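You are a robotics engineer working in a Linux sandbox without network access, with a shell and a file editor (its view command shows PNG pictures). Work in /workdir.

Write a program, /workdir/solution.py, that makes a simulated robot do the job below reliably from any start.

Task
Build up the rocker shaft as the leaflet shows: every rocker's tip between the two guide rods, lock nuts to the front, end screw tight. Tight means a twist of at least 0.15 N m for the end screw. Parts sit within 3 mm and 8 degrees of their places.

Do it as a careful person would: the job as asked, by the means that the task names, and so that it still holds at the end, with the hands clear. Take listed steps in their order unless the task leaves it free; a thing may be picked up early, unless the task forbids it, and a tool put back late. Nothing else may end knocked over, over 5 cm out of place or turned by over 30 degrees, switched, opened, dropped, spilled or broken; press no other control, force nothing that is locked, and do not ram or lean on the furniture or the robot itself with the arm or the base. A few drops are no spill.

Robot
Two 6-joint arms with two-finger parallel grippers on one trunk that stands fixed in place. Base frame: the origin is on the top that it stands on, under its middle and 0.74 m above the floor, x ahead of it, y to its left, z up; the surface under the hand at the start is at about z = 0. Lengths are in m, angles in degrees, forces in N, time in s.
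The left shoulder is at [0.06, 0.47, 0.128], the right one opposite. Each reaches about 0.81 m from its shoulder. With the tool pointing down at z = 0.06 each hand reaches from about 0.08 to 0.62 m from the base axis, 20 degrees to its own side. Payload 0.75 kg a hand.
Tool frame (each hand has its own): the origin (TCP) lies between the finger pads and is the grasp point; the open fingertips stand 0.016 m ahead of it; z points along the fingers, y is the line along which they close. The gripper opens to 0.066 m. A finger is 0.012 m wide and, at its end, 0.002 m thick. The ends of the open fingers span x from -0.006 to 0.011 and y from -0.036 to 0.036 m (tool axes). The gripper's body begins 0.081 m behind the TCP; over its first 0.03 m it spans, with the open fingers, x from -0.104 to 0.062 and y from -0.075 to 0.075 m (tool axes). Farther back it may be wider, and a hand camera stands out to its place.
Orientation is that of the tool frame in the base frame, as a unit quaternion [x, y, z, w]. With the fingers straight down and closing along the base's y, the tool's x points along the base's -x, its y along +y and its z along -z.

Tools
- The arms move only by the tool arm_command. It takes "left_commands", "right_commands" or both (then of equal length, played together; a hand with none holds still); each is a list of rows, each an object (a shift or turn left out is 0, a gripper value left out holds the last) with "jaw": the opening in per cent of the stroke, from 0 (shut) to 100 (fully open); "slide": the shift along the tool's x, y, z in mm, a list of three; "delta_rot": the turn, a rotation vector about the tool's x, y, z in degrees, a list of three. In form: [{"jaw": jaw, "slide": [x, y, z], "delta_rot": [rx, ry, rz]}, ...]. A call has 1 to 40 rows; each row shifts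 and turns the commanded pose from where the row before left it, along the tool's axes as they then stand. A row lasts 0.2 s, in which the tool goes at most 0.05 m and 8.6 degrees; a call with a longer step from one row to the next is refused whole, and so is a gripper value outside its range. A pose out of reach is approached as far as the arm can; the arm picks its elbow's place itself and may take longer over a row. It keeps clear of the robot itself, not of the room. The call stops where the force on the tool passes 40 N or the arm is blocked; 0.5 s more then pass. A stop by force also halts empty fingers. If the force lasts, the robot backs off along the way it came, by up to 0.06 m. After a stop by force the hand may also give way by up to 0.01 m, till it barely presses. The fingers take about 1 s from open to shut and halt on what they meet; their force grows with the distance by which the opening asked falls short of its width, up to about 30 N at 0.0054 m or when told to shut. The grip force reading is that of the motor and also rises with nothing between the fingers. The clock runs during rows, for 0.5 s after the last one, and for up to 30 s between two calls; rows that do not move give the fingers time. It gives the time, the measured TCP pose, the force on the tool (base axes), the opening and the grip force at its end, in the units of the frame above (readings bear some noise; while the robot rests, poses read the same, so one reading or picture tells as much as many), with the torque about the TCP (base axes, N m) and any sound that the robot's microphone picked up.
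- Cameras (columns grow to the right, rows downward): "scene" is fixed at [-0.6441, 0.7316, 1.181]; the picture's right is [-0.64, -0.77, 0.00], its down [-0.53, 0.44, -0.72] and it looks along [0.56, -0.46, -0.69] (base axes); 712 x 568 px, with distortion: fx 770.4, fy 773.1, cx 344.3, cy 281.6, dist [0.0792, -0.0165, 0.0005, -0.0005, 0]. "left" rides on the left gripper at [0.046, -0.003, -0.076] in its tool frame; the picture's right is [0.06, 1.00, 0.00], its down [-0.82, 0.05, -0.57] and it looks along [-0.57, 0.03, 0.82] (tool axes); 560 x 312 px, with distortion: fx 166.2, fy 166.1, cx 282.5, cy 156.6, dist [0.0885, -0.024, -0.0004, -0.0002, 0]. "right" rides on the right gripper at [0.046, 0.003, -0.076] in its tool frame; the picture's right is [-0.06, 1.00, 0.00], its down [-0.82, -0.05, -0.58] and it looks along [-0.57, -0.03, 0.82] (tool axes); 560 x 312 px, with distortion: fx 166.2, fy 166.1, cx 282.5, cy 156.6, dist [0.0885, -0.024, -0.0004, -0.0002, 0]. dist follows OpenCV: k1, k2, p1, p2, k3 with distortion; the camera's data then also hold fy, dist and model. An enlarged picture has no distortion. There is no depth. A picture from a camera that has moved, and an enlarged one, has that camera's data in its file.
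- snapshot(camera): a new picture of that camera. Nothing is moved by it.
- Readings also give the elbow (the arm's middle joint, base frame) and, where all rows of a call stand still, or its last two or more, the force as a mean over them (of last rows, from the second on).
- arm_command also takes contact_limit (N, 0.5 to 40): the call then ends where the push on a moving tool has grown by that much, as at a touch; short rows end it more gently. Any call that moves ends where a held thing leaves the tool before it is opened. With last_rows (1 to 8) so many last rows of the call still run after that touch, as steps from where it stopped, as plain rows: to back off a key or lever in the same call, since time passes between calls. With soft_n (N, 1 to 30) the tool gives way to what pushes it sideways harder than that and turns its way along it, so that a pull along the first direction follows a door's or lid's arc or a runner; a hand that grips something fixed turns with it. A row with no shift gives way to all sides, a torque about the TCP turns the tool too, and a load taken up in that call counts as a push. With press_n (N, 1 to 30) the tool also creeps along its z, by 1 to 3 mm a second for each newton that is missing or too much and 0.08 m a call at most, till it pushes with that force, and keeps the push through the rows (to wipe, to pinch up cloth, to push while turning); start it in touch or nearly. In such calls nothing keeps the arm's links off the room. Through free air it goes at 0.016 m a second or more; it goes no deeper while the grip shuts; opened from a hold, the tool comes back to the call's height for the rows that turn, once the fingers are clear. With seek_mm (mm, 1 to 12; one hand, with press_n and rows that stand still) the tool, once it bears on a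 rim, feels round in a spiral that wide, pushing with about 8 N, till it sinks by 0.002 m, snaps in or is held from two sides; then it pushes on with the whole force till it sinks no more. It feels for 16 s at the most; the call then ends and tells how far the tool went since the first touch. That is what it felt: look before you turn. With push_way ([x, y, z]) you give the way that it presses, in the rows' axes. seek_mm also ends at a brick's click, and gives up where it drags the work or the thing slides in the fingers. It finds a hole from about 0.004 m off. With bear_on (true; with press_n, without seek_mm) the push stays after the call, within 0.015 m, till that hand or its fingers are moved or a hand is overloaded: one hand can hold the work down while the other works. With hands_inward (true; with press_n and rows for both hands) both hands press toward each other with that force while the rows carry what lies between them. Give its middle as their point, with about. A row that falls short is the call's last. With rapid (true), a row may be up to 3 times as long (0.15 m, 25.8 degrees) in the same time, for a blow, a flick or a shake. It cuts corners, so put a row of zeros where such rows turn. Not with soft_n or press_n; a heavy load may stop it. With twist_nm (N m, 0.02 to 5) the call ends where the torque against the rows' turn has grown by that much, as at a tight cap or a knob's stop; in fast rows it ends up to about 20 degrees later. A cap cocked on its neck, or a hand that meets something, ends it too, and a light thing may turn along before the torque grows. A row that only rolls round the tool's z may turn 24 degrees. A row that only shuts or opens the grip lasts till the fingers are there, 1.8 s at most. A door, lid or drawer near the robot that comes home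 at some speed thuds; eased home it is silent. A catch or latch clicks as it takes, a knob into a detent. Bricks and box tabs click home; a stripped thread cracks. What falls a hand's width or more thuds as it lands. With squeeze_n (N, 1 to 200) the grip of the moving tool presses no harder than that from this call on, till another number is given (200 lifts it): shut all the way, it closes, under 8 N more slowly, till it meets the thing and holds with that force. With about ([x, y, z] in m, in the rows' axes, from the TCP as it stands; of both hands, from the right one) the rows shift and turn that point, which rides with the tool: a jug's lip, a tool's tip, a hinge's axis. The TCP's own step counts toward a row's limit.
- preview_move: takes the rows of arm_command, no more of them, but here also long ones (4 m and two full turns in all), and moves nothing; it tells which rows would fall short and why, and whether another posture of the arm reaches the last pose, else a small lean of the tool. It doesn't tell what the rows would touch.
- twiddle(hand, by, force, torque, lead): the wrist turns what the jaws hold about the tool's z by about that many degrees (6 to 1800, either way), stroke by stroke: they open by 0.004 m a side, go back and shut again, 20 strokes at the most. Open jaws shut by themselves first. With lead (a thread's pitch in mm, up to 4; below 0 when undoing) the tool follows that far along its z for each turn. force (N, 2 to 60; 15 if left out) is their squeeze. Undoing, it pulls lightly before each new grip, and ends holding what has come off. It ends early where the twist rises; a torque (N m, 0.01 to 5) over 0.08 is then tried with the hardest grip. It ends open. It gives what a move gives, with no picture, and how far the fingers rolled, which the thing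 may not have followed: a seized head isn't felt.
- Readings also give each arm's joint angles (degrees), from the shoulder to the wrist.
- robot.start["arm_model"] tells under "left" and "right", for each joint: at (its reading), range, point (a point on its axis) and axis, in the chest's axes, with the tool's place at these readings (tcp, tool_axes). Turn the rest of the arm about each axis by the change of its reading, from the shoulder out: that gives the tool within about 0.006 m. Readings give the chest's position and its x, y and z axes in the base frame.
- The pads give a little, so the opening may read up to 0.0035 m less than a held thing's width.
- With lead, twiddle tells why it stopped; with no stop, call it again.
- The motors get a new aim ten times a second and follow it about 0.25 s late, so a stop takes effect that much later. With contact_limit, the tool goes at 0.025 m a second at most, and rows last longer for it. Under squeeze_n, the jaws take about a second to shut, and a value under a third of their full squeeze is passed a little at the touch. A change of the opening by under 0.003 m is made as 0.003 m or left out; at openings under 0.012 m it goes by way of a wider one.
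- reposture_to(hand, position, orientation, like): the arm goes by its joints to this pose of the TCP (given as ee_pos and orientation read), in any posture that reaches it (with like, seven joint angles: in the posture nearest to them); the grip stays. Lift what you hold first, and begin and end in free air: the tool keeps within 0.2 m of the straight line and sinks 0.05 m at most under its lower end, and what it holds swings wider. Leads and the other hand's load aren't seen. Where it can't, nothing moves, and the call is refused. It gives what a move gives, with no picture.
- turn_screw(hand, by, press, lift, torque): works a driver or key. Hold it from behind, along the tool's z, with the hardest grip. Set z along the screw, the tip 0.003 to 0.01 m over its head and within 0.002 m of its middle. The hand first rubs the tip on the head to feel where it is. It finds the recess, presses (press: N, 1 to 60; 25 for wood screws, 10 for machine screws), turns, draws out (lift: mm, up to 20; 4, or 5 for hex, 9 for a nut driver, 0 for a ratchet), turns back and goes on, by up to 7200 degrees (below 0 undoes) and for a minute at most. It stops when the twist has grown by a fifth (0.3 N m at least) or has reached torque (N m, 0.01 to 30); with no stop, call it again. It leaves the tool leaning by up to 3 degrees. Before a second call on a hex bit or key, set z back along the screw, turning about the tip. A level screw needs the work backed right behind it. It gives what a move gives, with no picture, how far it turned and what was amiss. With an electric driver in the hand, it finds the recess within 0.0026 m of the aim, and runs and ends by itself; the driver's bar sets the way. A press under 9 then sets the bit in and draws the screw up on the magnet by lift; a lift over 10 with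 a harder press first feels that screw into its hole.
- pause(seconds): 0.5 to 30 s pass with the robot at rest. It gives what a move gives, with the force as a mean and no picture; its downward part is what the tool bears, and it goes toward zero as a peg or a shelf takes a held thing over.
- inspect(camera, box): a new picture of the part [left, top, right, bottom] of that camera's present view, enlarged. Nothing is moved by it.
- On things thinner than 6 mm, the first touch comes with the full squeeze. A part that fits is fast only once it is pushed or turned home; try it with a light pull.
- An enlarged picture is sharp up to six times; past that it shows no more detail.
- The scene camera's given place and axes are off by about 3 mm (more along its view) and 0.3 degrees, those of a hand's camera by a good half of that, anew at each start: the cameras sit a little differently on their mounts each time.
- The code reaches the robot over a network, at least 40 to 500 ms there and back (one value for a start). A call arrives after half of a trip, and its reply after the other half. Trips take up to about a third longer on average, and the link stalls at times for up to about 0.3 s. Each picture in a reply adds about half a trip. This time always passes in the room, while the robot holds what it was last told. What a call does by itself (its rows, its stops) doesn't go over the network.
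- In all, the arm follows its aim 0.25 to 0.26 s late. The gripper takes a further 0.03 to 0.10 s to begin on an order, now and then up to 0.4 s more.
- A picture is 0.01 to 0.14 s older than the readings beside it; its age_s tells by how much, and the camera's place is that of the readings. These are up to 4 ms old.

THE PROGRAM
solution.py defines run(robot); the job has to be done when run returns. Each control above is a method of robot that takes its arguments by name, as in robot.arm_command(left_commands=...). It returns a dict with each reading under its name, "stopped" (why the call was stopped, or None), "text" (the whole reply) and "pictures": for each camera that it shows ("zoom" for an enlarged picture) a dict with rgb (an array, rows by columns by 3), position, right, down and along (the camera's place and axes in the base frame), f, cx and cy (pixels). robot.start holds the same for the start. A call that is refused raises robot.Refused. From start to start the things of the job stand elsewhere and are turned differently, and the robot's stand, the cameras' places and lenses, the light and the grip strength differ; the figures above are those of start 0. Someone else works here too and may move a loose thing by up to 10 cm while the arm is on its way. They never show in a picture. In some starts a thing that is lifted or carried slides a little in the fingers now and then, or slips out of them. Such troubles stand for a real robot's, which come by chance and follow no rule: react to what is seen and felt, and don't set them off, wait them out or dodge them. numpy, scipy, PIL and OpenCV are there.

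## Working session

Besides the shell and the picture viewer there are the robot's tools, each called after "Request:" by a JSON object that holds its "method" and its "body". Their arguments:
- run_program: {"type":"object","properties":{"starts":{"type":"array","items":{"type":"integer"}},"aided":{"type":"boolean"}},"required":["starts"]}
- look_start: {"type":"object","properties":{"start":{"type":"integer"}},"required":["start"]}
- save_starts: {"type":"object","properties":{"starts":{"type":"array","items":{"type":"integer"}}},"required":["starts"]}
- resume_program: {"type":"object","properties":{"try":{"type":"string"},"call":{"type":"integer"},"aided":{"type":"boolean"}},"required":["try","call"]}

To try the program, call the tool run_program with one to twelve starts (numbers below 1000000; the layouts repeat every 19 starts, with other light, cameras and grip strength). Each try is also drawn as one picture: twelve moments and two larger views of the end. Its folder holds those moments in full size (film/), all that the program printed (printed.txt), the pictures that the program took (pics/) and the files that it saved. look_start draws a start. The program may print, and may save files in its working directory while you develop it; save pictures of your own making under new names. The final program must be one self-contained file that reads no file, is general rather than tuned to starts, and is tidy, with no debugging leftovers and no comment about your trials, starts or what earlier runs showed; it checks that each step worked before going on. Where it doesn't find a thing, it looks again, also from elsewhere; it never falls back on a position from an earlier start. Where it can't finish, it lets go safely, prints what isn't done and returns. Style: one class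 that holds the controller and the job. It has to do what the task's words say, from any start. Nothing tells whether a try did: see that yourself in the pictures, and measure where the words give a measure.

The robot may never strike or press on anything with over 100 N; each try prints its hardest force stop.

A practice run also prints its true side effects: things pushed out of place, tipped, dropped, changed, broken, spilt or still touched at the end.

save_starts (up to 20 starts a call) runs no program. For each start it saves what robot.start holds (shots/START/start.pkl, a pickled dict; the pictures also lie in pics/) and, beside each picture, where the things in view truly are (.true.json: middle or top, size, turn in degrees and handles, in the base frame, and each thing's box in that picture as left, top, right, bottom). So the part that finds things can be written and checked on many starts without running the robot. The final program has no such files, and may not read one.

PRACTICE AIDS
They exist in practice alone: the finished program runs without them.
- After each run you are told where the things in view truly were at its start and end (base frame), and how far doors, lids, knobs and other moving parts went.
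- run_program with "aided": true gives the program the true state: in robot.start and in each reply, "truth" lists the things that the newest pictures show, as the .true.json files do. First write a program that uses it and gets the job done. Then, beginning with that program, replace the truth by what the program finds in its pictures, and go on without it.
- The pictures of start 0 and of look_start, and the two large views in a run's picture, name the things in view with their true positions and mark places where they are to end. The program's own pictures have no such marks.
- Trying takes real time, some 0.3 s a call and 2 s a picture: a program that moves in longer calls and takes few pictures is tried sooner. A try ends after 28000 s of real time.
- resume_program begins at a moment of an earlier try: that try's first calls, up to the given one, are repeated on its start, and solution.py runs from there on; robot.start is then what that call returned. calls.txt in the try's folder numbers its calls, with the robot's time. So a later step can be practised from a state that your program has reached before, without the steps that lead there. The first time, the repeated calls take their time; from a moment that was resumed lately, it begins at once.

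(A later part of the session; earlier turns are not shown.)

```bash
cd /workdir; ls dev dev/src; wc -l dev/src/*.py; cat dev/mk.sh; cat dev/hook.py
```

```text
dev:
ba1.py
cal1.pkl
cal1.py
cal2.pkl
cal2.py
cal3.py
cal3left.pkl
cal3right.pkl
cal4.py
e1.py
e2.py
e3.py
e4.py
e5.py
e6.py
e7.py
e8.py
e9.py
ef.py
geo.py
hook.py
jigs.json
lib.py
mk.sh
mont.py
off.py
p1.py
plot.py
res.py
resume.txt
show.py
src
t1.py
t10.py
t11.py
t12.py
t2.out
t2.py
t3.py
t4.py
t5.py
t6.py
t7.py
t8.py
t9.py
truth.json

dev/src:
a_head.py
b_est.py
c_find.py
d_move.py
e_hand.py
  328 dev/src/a_head.py
  320 dev/src/b_est.py
  230 dev/src/c_find.py
  187 dev/src/d_move.py
  194 dev/src/e_hand.py
 1259 total
#!/bin/bash
# mk.sh EXPERIMENT.py -> debug build ; mk.sh (no arg) -> final build
cd /workdir
if [ -z "$1" ]; then cat dev/src/*.py > solution.py; else cat dev/src/*.py dev/hook.py "$@" > solution.py; fi
python3 -c "import ast;ast.parse(open('solution.py').read())" && echo built


# ---- debug build only ----
import pickle, sys, time, traceback, zlib, base64
np.set_printoptions(suppress=True, linewidth=220, precision=2)


class Counter:
    def __init__(s, robot):
        s._robot = robot; s.start = robot.start; s.Refused = robot.Refused; s.n = 0; s.truth = robot.start.get('truth'); s.calls = []; s.moves = []
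    def __getattr__(s, name):
        def call(**kw):
            r = getattr(s._robot, name)(**kw); s.n += 1
            s.calls.append((s.n, name, kw, {k: v for k, v in r.items() if k != 'pictures'}))
            if r.get('truth'): s.truth = r['truth']
            extra = [l for l in r['text'].split('\n') if l.strip() and not l.startswith(('left_', 'right_', 'chest', 'time_s', 'left joints', 'right joints'))]
            if name not in ('inspect', 'snapshot') and (r.get('stopped') or extra) and s.loud: print(f'   [{s.n} {name}]', r.get('stopped') or '', ' | '.join(extra)[:400])
            return r
        return call
    loud = True


class Debug(ShaftBuilder):
    def __init__(s, robot):
        super().__init__(Counter(robot)); s.shots = []; s.views = []; s.states = {}
    def log(s, *a):
        print(f"[{s.robot.n} t={s.reply['time_s']:.0f} v{len(s.views)}]", *a)
    def dump(s):
        d = {k: v for k, v in s.__dict__.items() if k not in ('robot', 'shots', 'views', 'states')}
        d['reply'] = {k: v for k, v in s.reply.items() if k != 'pictures'}
        class P(pickle.Pickler):
            def persistent_id(_, o):
                for k, f in SHAPES.items():
                    if o is f: return k
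                if isinstance(o, np.ndarray) and o.ndim == 3 and o.dtype == np.uint8: return 'rgb'
        import io; f = io.BytesIO(); P(f).dump(d); return zlib.compress(f.getvalue())
    def load(s, blob):
        import io
        class U(pickle.Unpickler):
            def persistent_load(_, k): return np.zeros((312, 560, 3), np.uint8) if k == 'rgb' else SHAPES[k]
        s.__dict__.update(U(io.BytesIO(zlib.decompress(blob))).load())
    def mark(s, tag=''):
        s.states[s.robot.n] = s.dump(); s.log('MARK', tag)
    def new_view(s, hand, picture):
        f = sys._getframe(1); names = []
        while f and len(names) < 2:
            if f.f_code.co_name not in ('photograph', 'look_at', 'new_view'): names.append(f.f_code.co_name)
            f = f.f_back
        s.shots.append(dict(n=s.robot.n, hand=hand, state=s.dump(), where='<'.join(names), truth=s.robot.truth,
                            picture={**picture, 'rgb': cv2.imencode('.png', picture['rgb'])[1]}))
        v = super().new_view(hand, picture); s.views.append(None); return v
    def stat(s, hand):
        r = s.reply; return f"F={r[hand + '_ft_force']} T={r[hand + '_torque']} w={r[hand + '_gripper_width'] * 1000:.1f} g={r[hand + '_gripper_force']}"
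    def settle(s, hand, p, R, tolerance, point=FINGERTIP, **k):
        n, e0 = s.robot.n, s.pose_error(hand, p, R, point); e = super().settle(hand, p, R, tolerance, point, **k)
        if s.verbose: s.log(' settle', e0, '->', s.pose_error(hand, p, R, point), s.robot.n - n, 'moves')
        return e
    def slide(s, hand, p, R, *a, **k):
        ok = super().slide(hand, p, R, *a, **k)
        if s.verbose: s.log(' slide', ok, p, 'err', s.pose_error(hand, p, R, FINGERTIP), s.stat(hand))
        return ok
    def set_jaws(s, hand, opening, **k):
        super().set_jaws(hand, opening, **k)
        if s.verbose: s.log(' jaws', opening, s.stat(hand))
    def track(s, view, bodies=None):
        found, gone = super().track(view, bodies)
        if s.verbose and bodies:
            for x in bodies:
                if x.kind != 'jig':
                    p, R = s.pose(x)
                    s.log(' track', x.kind, 'GONE' if any(x is g for g in gone) else 'ok' if any(x is g for g in found) else 'unseen', 'p', p, 'axis', np.degrees(R[:2, 2]), 'yaw %.1f' % yaw_of(R), 'agree %.2f' % s.agreement(view, x), 'inhand' * (x.hand is not None), x.p if x.hand else '', 'jig', s.jig.p[:2])
        return found, gone
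    def pick(s, part, plan):
        s.log('PICK', part.kind, part.p[:2], 'yaw %.0f' % yaw_of(part.R), plan.hand, 'cost %.1f' % plan.cost, plan.opening, 'lean %.0f head %.0f' % (np.degrees(np.arcsin(plan.grip.R[2, 0])), yaw_of(plan.grip.R)), s.posture(plan.hand, plan.grip, part.p, part.R))
        return super().pick(part, plan)
    def put_down(s, part):
        s.log('PUT DOWN'); return super().put_down(part)
    def glide(s, hand, way, *a, **k):
        q0 = s.joints(hand); ok = super().glide(hand, way, *a, **k); q = s.joints(hand)
        s.robot.moves.append((hand, s.arms[hand].command, q, way[-1], (way[-2] if len(way) > 1 else q0), ok, any(x.hand == hand for x in s.bodies), sys._getframe(1).f_code.co_name)); return ok
    def nudge(s, hand, p, R, point, learn=True):
        super().nudge(hand, p, R, point, learn)
        if s.verbose and sys._getframe(1).f_code.co_name != 'settle': s.log(' nudge z %.1f' % (p + R @ point)[2], 'err', s.pose_error(hand, p, R, point), s.stat(hand))
    verbose = True
    def scene(s, name, point, half=60):
        if 'scam' not in s.__dict__: s.scam = {k: v for k, v in (s.robot.start.get('pictures', {}).get('scene') or s.robot.snapshot(camera='scene')['pictures']['scene']).items() if k != 'rgb'}
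        c = s.scam; v = np.array([c['right'], c['down'], c['along']]) @ (np.array(point) / 1000 - c['position'])
        u = v[:2] / v[2] * c['f'] + [c['cx'], c['cy']]
        p = s.robot.inspect(camera='scene', box=[int(x) for x in (u[0] - half, u[1] - half * .8, u[0] + half, u[1] + half * .8)])['pictures']['zoom']
        cv2.imwrite(name + '.png', p['rgb'][:, :, ::-1])
    def save(s):
        s.states[s.robot.n] = s.dump()
        pickle.dump(dict(shots=s.shots, states=s.states, calls=s.robot.calls, moves=s.robot.moves, start={k: v for k, v in s.robot.start.items() if k != 'pictures'}), open('rec.pkl', 'wb'))


def run(robot):
    if 'RESUME' in globals():
        b = Debug.__new__(Debug); b.robot = Counter(robot); b.shots = []; b.views = []; b.states = {}
        b.load(base64.b85decode(RESUME[1])); b.robot.n = RESUME[0]
    else:
        b = Debug(robot)
    try:
        main(b)
    except Exception:
        traceback.print_exc(file=sys.stdout)
    b.save()
    print('\n' * 1500)
```

```bash
cd /workdir; cat dev/src/a_head.py
```

```text
"""Builds up the rocker shaft on its jig.

Lengths are in mm and angles in degrees, in the base frame unless a name says otherwise.
The arms' readings are several degrees off, so a Kalman filter keeps each arm's calibration
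together with the poses of the jig and the parts, and corrects all of them from the edges
seen in every hand picture.
"""
from itertools import combinations, islice, product
from types import SimpleNamespace as Record

import cv2
import numpy as np
from scipy.linalg import block_diag
from scipy.spatial import ConvexHull
from scipy.spatial.transform import Rotation

# The leaflet's order, from the foot of the shaft upward.
ORDER = ['collar', 'exhaust', 'pedestal', 'intake', 'sleeve', 'intake', 'pedestal', 'exhaust',
         'sleeve', 'exhaust', 'pedestal', 'intake', 'collar', 'cap']
ROCKERS = ('exhaust', 'intake')
ROUND = ('collar', 'sleeve', 'cap', 'screw')
UP = np.array([0., 0., 1.])
TABLE = np.array([[-200., -520.], [600., 520.]])            # where things are looked for
ON_TABLE = [10, 10, 0.05, 0.02, 0.02, 15]                   # doubt about a thing that stands there
PLAIN_MATCH, SURE_MATCH = 0.55, 0.66                        # scores to know a thing again, and anew
TILES = [(188, 100, 378, 206), (110, 5, 300, 111), (265, 5, 455, 111)]  # what the open fingers leave free

# Arm: a shoulder, an elbow and a spherical wrist. SIDE is the sign of a shoulder's y.
SIDE = {'left': 1, 'right': -1}
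SHOULDER = np.array([60., 470., 128.])
UPPER_ARM, ARM_KINK = np.hypot(300, 60), np.degrees(np.arctan2(60, 300))
FOREARM, WRIST_TO_TCP = 300., 199.74
TOOL_AXES = np.array([[0., 0, 1], [0, 1, 0], [-1, 0, 0]])
JOINT_MIN = np.array([-58., -100, 28, -170, 8, -172])
JOINT_MAX = np.array([75.5, 66, 172, 170, 123, 172])
SAG = np.array([0, 0.13, 0.115, 0.45, 0.38, 0])             # how far a joint gives to its load
PLAY = np.array([0.3, 0.07, 0.2, 0.12, 0.15, 0.25])         # friction's dead band, each way
PLAY_BY_LOAD = np.array([0, 0.075, 0.07, 0, 0, 0])
STEP_SCATTER = np.array([0.08, 0.08, 0.1, 0.2, 0.18, 0.2])  # of a joint's step, from stick-slip
STROKE = 66.
HOVER = 40.                                                 # how high a hand waits over a place
ERROR_WEIGHTS = np.array([1, 1, 0.6, 1, 1, 0.5])            # of a pose's error in mm and degrees
FINGERTIP = np.array([2.6, 0., 16.3])                       # middle of the tips, tool axes

# An arm's calibration, and how little is known of it at first.
OFFSET, BASE, MOUNT_TURN, MOUNT_SHIFT, WOBBLE = (slice(0, 6), slice(6, 9), slice(9, 12),
                                                 slice(12, 15), slice(15, 21))
WOBBLE_SIGMA = np.array([0.05, 0.07, 0.07, 0.15, 0.15, 0.15])
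ARM_SIGMA = np.r_[1, 1, 1, 2.5, 2.5, 2.5, [7] * 3, [0.25] * 3, [1.2] * 3, WOBBLE_SIGMA]


def turn(axis, angle):
    """Rotation about the x, y or z axis (0, 1, 2)."""
    c, s = np.cos(np.radians(angle)), np.sin(np.radians(angle))
    i, j = (axis + 1) % 3, (axis + 2) % 3
    matrix = np.eye(3)
    matrix[i, i], matrix[i, j], matrix[j, i], matrix[j, j] = c, -s, s, c
    return matrix


def from_rotvec(vector):
    return cv2.Rodrigues(np.radians(vector))[0]


def to_rotvec(matrix):
    return Rotation.from_matrix(matrix).as_rotvec(degrees=True)


def yaw_of(matrix):
    return np.degrees(np.arctan2(matrix[1, 0], matrix[0, 0]))


def wrap(angle):
    return (angle + 180) % 360 - 180


def leaning(heading, lean, side_lean=0.):
    """Tool axes with the fingers down and toward a heading; lean > 0 has the camera on top."""
    return turn(2, heading + 180) @ turn(0, side_lean) @ turn(1, 180 + lean)


def forward(hand, q):
    """TCP, tool axes and elbow of the nominal arm."""
    sign = -SIDE[hand]
    swing = turn(2, sign * q[0])
    elbow = SHOULDER * [1, -sign, 1] + (swing @ turn(1, q[1] + ARM_KINK))[:, 2] * UPPER_ARM
    forearm = swing @ turn(1, q[1] + q[2] - 90)
    wrist = forearm @ turn(0, sign * q[3]) @ turn(1, q[4]) @ turn(0, sign * q[5])
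    return elbow + forearm[:, 0] * FOREARM + wrist[:, 0] * WRIST_TO_TCP, wrist @ TOOL_AXES, elbow


def inverse(hand, p, R):
    """Joint angles of the nominal arm, or None beyond its reach."""
    sign = -SIDE[hand]
    wrist = p - R[:, 2] * WRIST_TO_TCP - SHOULDER * [1, -sign, 1]
    out, span = np.hypot(*wrist[:2]), np.linalg.norm(wrist)
    if not 60 < span < UPPER_ARM + FOREARM:
        return None
    shoulder = np.arccos((UPPER_ARM ** 2 + span ** 2 - FOREARM ** 2) / (2 * UPPER_ARM * span))
    elbow = np.arccos((UPPER_ARM ** 2 + FOREARM ** 2 - span ** 2) / (2 * UPPER_ARM * FOREARM))
    swing = np.degrees(np.arctan2(wrist[1], wrist[0]))
    q2 = np.degrees(np.arctan2(out, wrist[2]) - shoulder) - ARM_KINK
    q3 = 180 - np.degrees(elbow) + ARM_KINK
    M = (turn(2, swing) @ turn(1, q2 + q3 - 90)).T @ R @ TOOL_AXES.T
    q4, q5, q6 = np.degrees([np.arctan2(M[1, 0], -M[2, 0]), np.arccos(np.clip(M[0, 0], -1, 1)),
                             np.arctan2(M[0, 1], M[0, 2])])
    return np.array([sign * swing, q2, q3, sign * q4, q5, sign * q6])


def gravity_load(hand, q):
    """The weight's torque on each joint, in a unit that SAG and PLAY_BY_LOAD go by."""
    def energy(angles):
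        p, R, elbow = forward(hand, angles)
        return 0.8 * elbow[2] + 1.6 * p[2] - (0.6 * WRIST_TO_TCP + 100) * R[2, 2]

    return (np.array([energy(q + step) for step in 0.01 * np.eye(6)]) - energy(q)) / np.radians(1)


# Shapes, made of convex solids.

def circle(radius, x=0., y=0., corners=24):
    angles = np.arange(corners) * 2 * np.pi / corners
    return np.c_[np.cos(angles), np.sin(angles)] * radius * (1 + 3.3 / corners ** 2) + [x, y]


def rectangle(x0, x1, y0, y1):
    return np.array([(x0, y0), (x1, y0), (x1, y1), (x0, y1)], float)


def mirrored(half):
    return np.array(half + [(x, -y) for x, y in half[::-1]], float)


def level(outline, z):
    return np.c_[outline, np.full(len(outline), float(z))]


def hull(*layers, bore=0., plain=True):
    """The solid round these points; plain: its outline shows plainly in pictures."""
    points = np.concatenate(layers).astype(float)
    mesh = ConvexHull(points)
    pairs = np.array([(face, other) for face, others in enumerate(mesh.neighbors) for other in others
                      if face < other and mesh.equations[face, :3] @ mesh.equations[other, :3] < 0.99999])
    ends = points[[np.intersect1d(*mesh.simplices[pair]) for pair in pairs]]
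    low, high = points.min(0), points.max(0)
    return Record(corners=points[mesh.vertices], planes=np.unique(mesh.equations.round(6), axis=0),
                  ends=ends, faces=mesh.equations[pairs], middle=points.mean(0), low=low, high=high,
                  size=np.linalg.norm(points - points.mean(0), axis=1).max(), bore=bore, plain=plain)


def prism(outline, bottom, top, **options):
    return hull(level(outline, bottom), level(outline, top), **options)


def shape(height, solids, rims=(), fine_rims=()):
    """rims are (radius, z) of circles about the z axis; the fine ones show only from close by."""
    return Record(height=height, solids=solids, rims=list(rims), fine_rims=list(fine_rims))


def bored(outline, height, *extras):
    return shape(height, [prism(outline, 0.3, height - 0.3, bore=BORE), *extras], [(BORE, height - CHAMFER)],
                 [(BORE + CHAMFER, height), (BORE, CHAMFER)])


BORE, CHAMFER = 9.15, 1.4
SHAFT_TOP, SEAT = 257.6, 36.
ROCKER = bored(mirrored([(44.5, 2), (40, 6), (3.6, 15.25), (-3, 15.25), (-28.5, 7.6), (-33.2, 3)]), 16,
               prism(rectangle(-29, -20, -17, 15), 3, 13, plain=False))
SHAPES = {
    'exhaust': ROCKER,
    'intake': ROCKER,
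    'pedestal': bored(mirrored([(28, 19), (4, 19), (-9.3, 11.1), (-12.6, 7.25), (-14.3, 2.5)])[:, ::-1], 20),
    'sleeve': bored(circle(12.9), 20),
    'collar': bored(circle(13.95), 10),
    'cap': shape(11, [prism(circle(13.95), 0.5, 10.5, bore=4.3)], [(4.3, 10.2)]),
    'screw': shape(8, [prism(circle(6.5), 0, 7.6), prism(circle(4), -17.4, 0)]),
    'block': shape(36, [prism(rectangle(-30, 30, -60, 60), 0, 35.5),
                        prism(rectangle(-34, 34, 24, 46), 36, 92, plain=False)]),
    'leaflet': shape(265, [hull(level(rectangle(-210, 210, -97, 97), 0), level(rectangle(-210, 210, 35, 40), 265))]),
    # The jig's x points from the shaft to the fence; the rods stand at -y.
    'jig': shape(SHAFT_TOP, [
        hull(level(circle(9), SEAT), level(circle(9), SHAFT_TOP - 1.5), level(circle(7.5), SHAFT_TOP), bore=4.),
        prism(rectangle(-54, 54, -68.9, 68.9), 0, 10),
        prism(rectangle(-20, 29, -20, 20), 10, SEAT, plain=False),
        hull(level(rectangle(29.2, 37.2, -20, 20), 10), level(rectangle(29.2, 37.2, -20, 20), 230.5),
             level(rectangle(33, 37.2, -20, 20), 237.5)),
        *[hull(level(circle(2.9, x, -35.9, 12), 10), level(circle(2.9, x, -35.9, 12), 237.5), [(x, -35.9, 240.5)])
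          for x in (-13.5, 13.5)],
        *[prism(circle(4.6, x, y, 12), 10, 14) for x in (-44.3, 44.3) for y in (-59.4, 59.4)]],
        [(4., SHAFT_TOP - 0.8)], [(7.5, SHAFT_TOP)]),
    'trunk': shape(700, [prism(circle(52), 0, 72), prism(rectangle(-45, 40, -40, 40), 72, 135),
                         hull(level(circle(30), 100), level(circle(30, -160), 560)),
                         *[prism(circle(105, 60, y, 8), 0, 30) for y in (-470, 470)],
                         *[prism(circle(70, 60, y, 8), 30, 130) for y in (-470, 470)]]),
}
# Ways to grip a part: the point between the fingertips, the hand's heading, the width, a cost.
ROCKER_GRIPS = [((0.3, 0, 8), ahead + skew, width, cost) for ahead in (0, 180) for sign in (1, -1)
                for skew, width, cost in ((0, 30.5, 0), (15 * sign, 31, 2), (30 * sign, 34, 6), (45 * sign, 41, 12))
                if skew or sign > 0]
GRIPS = {
    'exhaust': ROCKER_GRIPS,
    'intake': ROCKER_GRIPS,
    'pedestal': [((0, 6.8, 10), heading, 42.5, 0) for heading in (0, 180)]
                + [((0, 14, 10), heading, 38, 1) for heading in (90, 270)],
    **{kind: [((0, 0, z), heading, width, 0) for heading in range(0, 360, 15)]
       for kind, z, width in (('collar', 5.5, 28), ('cap', 6, 28), ('sleeve', 10, 26), ('screw', 4.5, 13))},
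}
THREADING_LEANS = (30, 36, 24, 18, 41)                      # the camera then looks down the bore
ALL_LEANS = THREADING_LEANS + (10, 0, -15, -30, -40, -46, -51)
# The finger on the tool's +y side when the jaws are shut.
FINGER = hull([(-2.6, 0, 16.5), (7.8, 0, 16.5), (-2.6, 1.6, 16.5), (7.8, 1.6, 16.5),
               (-27, 7, -56), (28, 5, -50), (-27, 24, -56), (29, 24, -48),
               (-20, 7, -81), (20, 7, -81), (-20, 26, -81), (20, 26, -81)])


def along_segments(ends, lengths, spacing):
    """Points spread evenly over line segments, and the segment that each lies on."""
    total = np.cumsum(lengths)
    count = max(8, int(total[-1] / spacing))
    places = (np.arange(count) + 0.5) * total[-1] / count
    index = np.searchsorted(total, places)
    back = (total[index] - places) / lengths[index]
    return ends[index, 1] + back[:, None] * (ends[index, 0] - ends[index, 1]), index


def wire(solid, spacing):
    """Points along a solid's edges."""
    lengths = np.linalg.norm(solid.ends[:, 1] - solid.ends[:, 0], axis=1)
    return np.r_[solid.corners, along_segments(solid.ends, lengths, spacing)[0]]


def box_points(x, y, z):
    return np.array(list(product(*(np.linspace(a, b, int((b - a) / 14) + 2) for a, b in (x, y, z)))))


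FINGER_POINTS = wire(FINGER, 9)
PALM_POINTS = np.r_[box_points((-32, 35), (-75, 75), (-111, -81)), box_points((35, 62), (-16, 16), (-111, -81)),
                    box_points((-104, -45), (-30, 30), (-125, -92)), box_points((-75, -32), (-30, 30), (-150, -81))]


def shape_edges(form, eye, spacing, fine):
    """Points, tangents and loop numbers of the edges that a shape shows to an eye.

    spacing is an angle in radians. Seen from the eye, a tangent has the material on its left.
    """
    points, tangents = [], []
    for solid in form.solids:
        facing = solid.faces @ np.r_[eye, 1] > 0
        ends = solid.ends[facing[:, 0] != facing[:, 1]]
        if solid.plain and len(ends):
            rays = (ends - eye) / np.linalg.norm(ends - eye, axis=2, keepdims=True)
            sweep = np.cross(rays[:, 0], rays[:, 1])
            sides = (ends[:, 1] - ends[:, 0]) * np.sign(sweep @ (eye - solid.middle))[:, None]
            spots, index = along_segments(ends, np.linalg.norm(sweep, axis=1) + 1e-9, spacing)
            points.append(spots)
            tangents.append(sides[index] / (np.linalg.norm(sides[index], axis=1, keepdims=True) + 1e-9))
    for radius, z in form.rims + (form.fine_rims if fine else []):
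        ring = circle(1, corners=max(12, int(2 * np.pi * radius / spacing / np.linalg.norm(eye - z * UP))))
        ring /= ring[0, 0]
        points.append(level(ring * radius, z))
        tangents.append(level(ring[:, ::-1] * [1, -1], 0))
    loops = np.repeat(np.arange(len(points)), [len(loop) for loop in points])
    return np.concatenate(points), np.concatenate(tangents), loops


def blocks_view(solid, eye, points, margin):
    """Which points lie behind a solid grown by the margin, all in the solid's frame."""
    rays = points - eye
    toward = solid.middle - eye
    if (np.linalg.norm(np.cross(rays, toward), axis=1) / np.linalg.norm(rays, axis=1)).min() > solid.size + margin:
        return np.zeros(len(points), bool)
    rate = rays @ solid.planes[:, :3].T
    cross = (margin - solid.planes @ np.r_[eye, 1]) / np.where(np.abs(rate) < 1e-9, 1e-9, rate)
    enter = np.where(rate < 0, cross, 0).max(1)
    hidden = enter < np.where(rate >= 0, cross, 1).min(1, initial=1)
    if solid.bore:
        ends = (solid.high[2] - 1.2, solid.low[2] + 1.2)
        shares = [np.clip((z - eye[2]) / np.where(rays[:, 2] == 0, 1e-9, rays[:, 2]), 0, 1) for z in ends]
        radii = [np.linalg.norm(eye[:2] + rays[:, :2] * share[:, None], axis=1) for share in shares]
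        hidden &= np.maximum(*radii) > solid.bore - margin
    return hidden


# Pictures.

def sample(image, pixels):
    pixels = pixels.astype(np.float32)
    flat = pixels.reshape(-1, pixels.shape[-2], 2)
    values = cv2.remap(image, flat[..., 0], flat[..., 1], cv2.INTER_LINEAR, borderMode=cv2.BORDER_REPLICATE)
    return values.reshape(pixels.shape[:-1] + image.shape[2:])


def colour_of(rgb, background):
    """Lightness, redness and yellowness against the background, as logarithms."""
    red, green, blue = np.moveaxis(np.log((rgb + 4) / (background + 4)), -1, 0)
    return (red + green + blue) / 3, red - green, green - blue


def edge_field(image, blur):
    """The structure tensor of a picture, in a form from which edge_strength reads."""
    smooth = cv2.GaussianBlur(image, (0, 0), blur)
    gx, gy = (cv2.Sobel(smooth, cv2.CV_32F, *order, scale=blur / 8) for order in ((1, 0), (0, 1)))
    return np.dstack([(gx * gx - gy * gy).sum(2), 2 * (gx * gy).sum(2)])


def edge_strength(field, pixels, normals):
    """0 to 1: how plainly an edge with that normal runs through each pixel."""
    tensor = sample(field, pixels)
    nx, ny = normals[..., 0], normals[..., 1]
    across = np.maximum(tensor[..., 0] * (nx * nx - ny * ny) + tensor[..., 1] * 2 * nx * ny, 0)
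    return across / (across + 0.3 ** 2)


def measure_edges(image, pixels, normals, reach):
    """Offset along each normal to the plainest edge near by, and that edge's weight."""
    offsets = np.arange(-reach - 1.5, reach + 1.6, 0.5)
    line = pixels[:, None] + offsets[:, None] * normals[:, None]
    along = normals[:, None, ::-1] * [1.2, -1.2]
    profile = sum(sample(image, line + k * along) for k in (-1, 0, 1)) / 3
    slope, offsets = np.linalg.norm(profile[:, 4:] - profile[:, :-4], axis=2), offsets[2:-2]
    peak = (slope[:, 1:-1] >= slope[:, :-2]) & (slope[:, 1:-1] >= slope[:, 2:])
    best = np.argmax(peak * slope[:, 1:-1] * np.exp(-(offsets[1:-1] / reach) ** 2), 1) + 1
    rows = np.arange(len(best))
    before, at, after = (slope[rows, best + k] for k in (-1, 0, 1))
    fraction = np.clip(0.5 * (before - after) / np.minimum(before - 2 * at + after, -1e-6), -1, 1)
    return offsets[best] + 0.5 * fraction, peak[rows, best - 1] * at ** 2 / (at ** 2 + 0.5 ** 2)
```

```bash
cd /workdir; cat dev/src/b_est.py
```

```text
class ShaftBuilder:
    """The controller and the job."""

    class Failed(Exception):
        """A step that could not be done."""

    def __init__(self, robot):
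        self.robot = robot
        self.reply = robot.start
        self.covariance = np.zeros((0, 0))
        self.bodies = [self.new_body('trunk', (0, 0, 0))]
        self.jig = None
        self.stack = []
        self.arms = {hand: self.new_arm(hand) for hand in SIDE}

    # What is known: the arms' calibration and the bodies' poses.

    def new_state(self, sigmas):
        first = len(self.covariance)
        self.covariance = block_diag(self.covariance, np.diag(np.square(sigmas)))
        return np.arange(first, len(self.covariance))

    def new_arm(self, hand):
        p, R = self.read_pose(hand)
        position, axes = self.read_camera(self.robot.start['pictures'][hand])
        q = inverse(hand, p, R)
        return Record(hand=hand, cal=np.zeros(len(ARM_SIGMA)), state=self.new_state(ARM_SIGMA),
                      mount=(R.T @ (position - p), R.T @ axes), lens=self.robot.start['pictures'][hand],
                      command=None, last_seen=q, lag=np.zeros(6), play=np.zeros(6), jaw=STROKE)

    def read_pose(self, hand):
        return (np.array(self.reply[hand + '_ee_pos']) * 1000,
                Rotation.from_quat(self.reply[hand + '_orientation']).as_matrix())

    @staticmethod
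    def read_camera(picture):
        axes = np.array([picture['right'], picture['down'], picture['along']]).T
        return np.array(picture['position']) * 1000, Rotation.from_matrix(axes).as_matrix()

    def joints(self, hand):
        q = inverse(hand, *self.read_pose(hand))
        read = np.delete(self.reply[hand + '_joint angles'], 2)
        return q if q is not None and np.abs(q - read).max() < 1 else read

    def opening(self, hand):
        return self.reply[hand + '_gripper_width'] * 1000

    def tool(self, hand, q=None, cal=None):
        """Where the tool truly is at these joint readings."""
        q = self.joints(hand) if q is None else q
        cal = self.arms[hand].cal if cal is None else cal
        p, R, _ = forward(hand, q + cal[OFFSET] + cal[WOBBLE])
        return p + cal[BASE], R

    def camera(self, hand, q, cal=None):
        cal = self.arms[hand].cal if cal is None else cal
        p, R = self.tool(hand, q, cal)
        position, axes = self.arms[hand].mount
        return p + R @ (position + cal[MOUNT_SHIFT]), R @ from_rotvec(cal[MOUNT_TURN]) @ axes

    def reach(self, hand, p, R, spare=0.):
        """Joint readings that truly put the tool there, or None if the arm can't."""
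        cal = self.arms[hand].cal
        q = inverse(hand, p - cal[BASE], R)
        if q is None:
            return None
        q = wrap(q - cal[OFFSET] - cal[WOBBLE])
        return q if (q > JOINT_MIN + spare).all() and (q < JOINT_MAX - spare).all() else None

    def pose(self, body):
        """A body's pose is kept in the base frame, or in the frame of the tool that holds it."""
        if body.hand is None:
            return body.p, body.R
        p, R = self.tool(body.hand)
        return p + R @ body.p, R @ body.R

    @staticmethod
    def new_body(kind, p, yaw=0.):
        return Record(kind=kind, form=SHAPES[kind], p=np.array(p, float), R=turn(2, yaw),
                      hand=None, state=None, mounted=False)

    def doubt(self, body, sigmas, axes=np.eye(3)):
        """Forgets how well a body was known; sigmas are shifts and turns about the given axes."""
        if body.state is None:
            body.state = self.new_state(np.zeros(6))
        self.covariance[body.state] = self.covariance[:, body.state] = 0
        frame = block_diag(axes, axes)
        self.covariance[np.ix_(body.state, body.state)] = frame @ np.diag(np.square(sigmas)) @ frame.T

    def keep(self, body, shift=20.):
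        """Takes a body that stands on the table into the model."""
        self.doubt(body, [shift, shift] + ON_TABLE[2:])
        self.bodies.append(body)

    def correct(self, change):
        for arm in self.arms.values():
            arm.cal += change[arm.state]
        for body in self.bodies:
            if body.state is not None:
                body.p = body.p + change[body.state[:3]]
                body.R = from_rotvec(change[body.state[3:]]) @ body.R

    def remember(self):
        return (self.covariance.copy(), [(arm, arm.cal.copy()) for arm in self.arms.values()],
                [(body, body.p, body.R) for body in self.bodies])

    def go_back_to(self, memory):
        covariance, arms, bodies = memory
        self.covariance, self.bodies = covariance.copy(), [body for body, _, _ in bodies]
        for arm, cal in arms:
            arm.cal = cal.copy()
        for body, p, R in bodies:
            body.p, body.R = p, R

    def forget(self, body):
        self.bodies = [other for other in self.bodies if other is not body]

    def loose(self, *kinds):
        """The parts that lie on the table, all or of the given kinds."""
        return [body for body in self.bodies
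                if body.kind in (kinds or ORDER) and body.hand is None and not body.mounted]

    def age_wobble(self, arm, q):
        """The part of the error that belongs to one posture fades as the arm leaves it."""
        travel = np.linalg.norm(q - arm.last_seen)
        if travel > 0.3:
            kept, state = 0.95 * np.exp(-travel / 25), arm.state[WOBBLE]
            arm.cal[WOBBLE] *= kept
            self.covariance[state] *= kept
            self.covariance[:, state] *= kept
            self.covariance[state, state] += (1 - kept ** 2) * WOBBLE_SIGMA ** 2
            arm.last_seen = q

    def twists(self, frame, view):
        """How the tool's or the camera's frame moves with each number of the arm's calibration."""
        arm = self.arms[view.hand]
        p, R = frame(view.hand, view.q)
        result = np.zeros((6, len(self.covariance)))
        for k, step in zip(arm.state, np.eye(len(arm.cal)) * 1e-3):
            moved, turned = frame(view.hand, view.q, arm.cal + step)
            spin = (turned @ R.T)[[2, 0, 1], [1, 2, 0]] / 1e-3
            result[:, k] = np.r_[(moved - p) / 1e-3 - np.cross(spin, p), spin]
        return result

    # Seeing.

    def photograph(self, hand, box):
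        picture = self.robot.inspect(camera=hand, box=[int(round(v)) for v in box])['pictures']['zoom']
        return self.new_view(hand, picture)

    def look_at(self, hand, point, radius):
        """An enlarged picture of what lies within the radius of a point."""
        lens = self.arms[hand].lens
        eye, axes = self.camera(hand, self.joints(hand))
        local = (point - eye) @ axes
        local[2] = max(local[2], 0.3 * np.linalg.norm(local))
        matrix = np.array([[lens['f'], 0, lens['cx']], [0, lens.get('fy', lens['f']), lens['cy']], [0, 0, 1]])
        middle = cv2.projectPoints(local[None], np.zeros(3), np.zeros(3), matrix, np.array(lens['dist']))[0].ravel()
        size = np.array(lens['rgb'].shape[1::-1])
        half = size * np.clip(lens['f'] * radius * np.linalg.norm(local) / local[2] ** 2 / size[1], 1 / 12, 1 / 2)
        middle = np.clip(middle, half, size - half)
        return self.photograph(hand, np.r_[middle - half, middle + half])

    def new_view(self, hand, picture):
        arm = self.arms[hand]
        position, axes = self.read_camera(picture)
        R = axes @ arm.mount[1].T
        q = inverse(hand, position - R @ arm.mount[0], R)
        self.age_wobble(arm, q)
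        rgb = picture['rgb'].astype(np.float32)
        image = np.sqrt(rgb + 8) * 11 / np.sqrt(np.clip(np.median(rgb), 70, 200) + 8)
        return Record(hand=hand, q=q, opening=self.opening(hand), rgb=rgb, image=image, fields={},
                      smooth=cv2.GaussianBlur(image, (0, 0), 0.9), focal=picture['f'],
                      centre=np.array([picture['cx'], picture['cy']]), size=np.array(rgb.shape[1::-1]))

    def pose_in(self, view, body):
        if body.hand != view.hand:
            return self.pose(body)
        p, R = self.tool(view.hand, view.q)
        return p + R @ body.p, R @ body.R

    def project(self, view, points):
        eye, axes = self.camera(view.hand, view.q)
        local = (points - eye) @ axes
        return view.centre + view.focal * local[..., :2] / np.maximum(local[..., 2:], 1)

    def on_level(self, view, pixels, z):
        """The points at height z that these pixels show."""
        eye, axes = self.camera(view.hand, view.q)
        flat = (np.array(pixels, float) - view.centre) / view.focal
        rays = np.concatenate([flat, np.ones_like(flat[..., :1])], -1) @ axes.T
        return eye + rays * (z - eye[2]) / np.minimum(rays[..., 2:], -0.2)

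    def behind_fingers(self, view, points, margin=1.5):
        p, R = self.tool(view.hand, view.q)
        eye = self.camera(view.hand, view.q)[0]
        local = (np.vstack([eye, points]) - p) @ R
        hidden = np.zeros(len(points), bool)
        for sign in (1, -1):
            finger = local * [1, sign, 1] - [0, view.opening / 2, 0]
            hidden |= blocks_view(FINGER, finger[0], finger[1:], margin)
        return hidden

    def visible(self, view, points, owner=None):
        pixels = self.project(view, points)
        seen = ((pixels > 3) & (pixels < view.size - 4)).all(1)
        if not seen.any():
            return seen
        seen &= ~self.behind_fingers(view, points)
        eye = self.camera(view.hand, view.q)[0]
        others = [body for body in self.bodies if owner is None or body is not owner and not body.kind == owner.kind == 'jig']
        for body in others + [owner] * (owner is not None):
            p, R = self.pose_in(view, body)
            local, local_eye = (points - p) @ R, (eye - p) @ R
            for solid in body.form.solids:
                seen &= ~blocks_view(solid, local_eye, local, -0.45 if body is owner else 0.2)
        return seen

    def edges(self, view, body, fine=False, spacing=5., heights=(-np.inf, np.inf)):
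        """The edges that a body should show in a picture, about spacing pixels apart."""
        p, R = self.pose_in(view, body)
        eye, axes = self.camera(view.hand, view.q)
        pixel = max((p + R[:, 2] * min(body.form.height, heights[1]) - eye) @ axes[:, 2], 20) / view.focal
        points, tangents, loops = shape_edges(body.form, (eye - p) @ R, spacing / view.focal, fine and pixel < 0.24)
        wanted = (points[:, 2] > heights[0]) & (points[:, 2] < heights[1])
        seen = wanted & self.visible(view, p + points @ R.T, body)
        local, points, tangents = points[seen], p + points[seen] @ R.T, tangents[seen] @ R.T
        pixels = self.project(view, points)
        normals = (self.project(view, points + 0.01 * tangents) - pixels)[:, ::-1] * [-1, 1]
        normals /= np.linalg.norm(normals, axis=1, keepdims=True) + 1e-12
        return Record(local=local, points=points, pixels=pixels, normals=normals, loops=loops[seen],
                      share=seen.sum() / max(wanted.sum(), 1), pixel=pixel)

    def match(self, view, edges, radius, angles=(0,), scales=(1,)):
        """Slides edges over the picture, up to radius pixels; gives the best score and place."""
        if len(edges.pixels) < 8:
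            return 0., edges.pixels
        blur = int(np.clip(round(0.55 / edges.pixel), 1, 4))
        if blur not in view.fields:
            view.fields[blur] = edge_field(view.image, blur)
        steps = np.arange(-(radius // blur), radius // blur + 1) * blur * 1.
        shifts = np.stack(np.meshgrid(steps, steps), -1).reshape(-1, 1, 2)
        shifts = shifts[np.linalg.norm(shifts[:, 0], axis=1) <= radius + 0.5]
        middle, best = edges.pixels.mean(0), (-1., None)
        for angle, scale in product(angles, scales):
            spin = turn(2, angle)[:2, :2].T
            pixels = middle + (edges.pixels - middle) @ spin * scale
            scores = np.concatenate([edge_strength(view.fields[blur], pixels + some, edges.normals @ spin).mean(1)
                                     for some in np.array_split(shifts, len(shifts) // 8000 + 1)])
            if scores.max() > best[0]:
                best = scores.max(), pixels + shifts[scores.argmax(), 0]
        return best

    def fit(self, view, bodies, matched=(), reach=4.):
        """Corrects the whole model from the edges of these bodies (iterated Kalman update).

        matched: (body, edges, pixels) that match gave; the fit sets out from those.
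        """
        size = len(self.covariance)
        change = np.zeros(size)
        for stage in [None] * (3 if matched else 0) + [reach, reach, reach * 0.6, 2., 1.5, 1.5]:
            frames = self.twists(self.camera, view), self.twists(self.tool, view)
            information, pull = np.zeros((size, size)), np.zeros(size)
            for body, edges, offsets, weights in self.observe(view, bodies, matched, stage):
                normal, gradient = self.edge_equations(view, edges, offsets, weights)
                motion = self.relative_twists(view, body, *frames)
                information += motion.T @ normal @ motion
                pull += motion.T @ (gradient + normal @ motion @ change)
            gain = self.covariance @ np.linalg.inv(np.eye(size) + information @ self.covariance)
            self.correct(gain @ pull - change)
            change = gain @ pull
        self.covariance = (gain + gain.T) / 2

    def observe(self, view, bodies, matched, reach):
        if reach is None:
            for body, edges, pixels in matched:
                p, R = self.pose_in(view, body)
                edges.points = p + edges.local @ R.T
                offsets = ((pixels - self.project(view, edges.points)) * edges.normals).sum(1)
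                yield body, edges, offsets, np.ones(len(offsets))
            return
        for body in bodies:
            edges = self.edges(view, body, fine=reach <= 2)
            if len(edges.points) >= 8:
                offsets, weights = measure_edges(view.smooth, edges.pixels, edges.normals, max(reach, 1.5))
                yield body, edges, offsets, weights / (1 + (offsets / (0.5 * reach)) ** 2)

    def edge_equations(self, view, edges, offsets, weights):
        """Normal equations for a body's twist, allowing for a small bias in each loop of edges."""
        eye, axes = self.camera(view.hand, view.q)
        local = (edges.points - eye) @ axes
        depthwise = -(edges.normals * local[:, :2]).sum(1) / local[:, 2]
        rate = view.focal / local[:, 2:] * np.c_[edges.normals, depthwise] @ axes.T
        loops = edges.loops[:, None] == np.unique(edges.loops)
        biases = np.c_[loops, loops * edges.normals[:, :1], loops * edges.normals[:, 1:]]
        sigmas = np.repeat([0.4 + 0.12 / edges.pixel, 0.25 + 0.03 / edges.pixel], [loops.shape[1], 2 * loops.shape[1]])
        design = np.c_[rate, np.cross(edges.points, rate), biases]
        normal, gradient = design.T * weights @ design, design.T @ (weights * offsets)
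        share = normal[:6, 6:] @ np.linalg.inv(normal[6:, 6:] + np.diag(sigmas ** -2.))
        return normal[:6, :6] - share @ normal[6:, :6], gradient[:6] - share @ gradient[6:]

    def relative_twists(self, view, body, camera_twists, tool_twists):
        held = body.hand == view.hand
        motion = held * tool_twists - camera_twists
        if body.state is not None:
            p = self.pose_in(view, body)[0]
            axes = self.tool(view.hand, view.q)[1] if held else np.eye(3)
            spins = np.radians(axes)
            motion[:, body.state] += np.block([[axes, np.cross(p, spins.T).T], [np.zeros((3, 3)), spins]])
        return motion

    def agreement(self, view, body):
        """The share of a body's edges that are found where the model has them."""
        edges = self.edges(view, body)
        if len(edges.points) < 8:
            return 0.
        slack = 1 + 0.35 / edges.pixel
        offsets, weights = measure_edges(view.smooth, edges.pixels, edges.normals, 2 * slack)
        return np.mean((np.abs(offsets) < slack) & (weights > 0.2))
```

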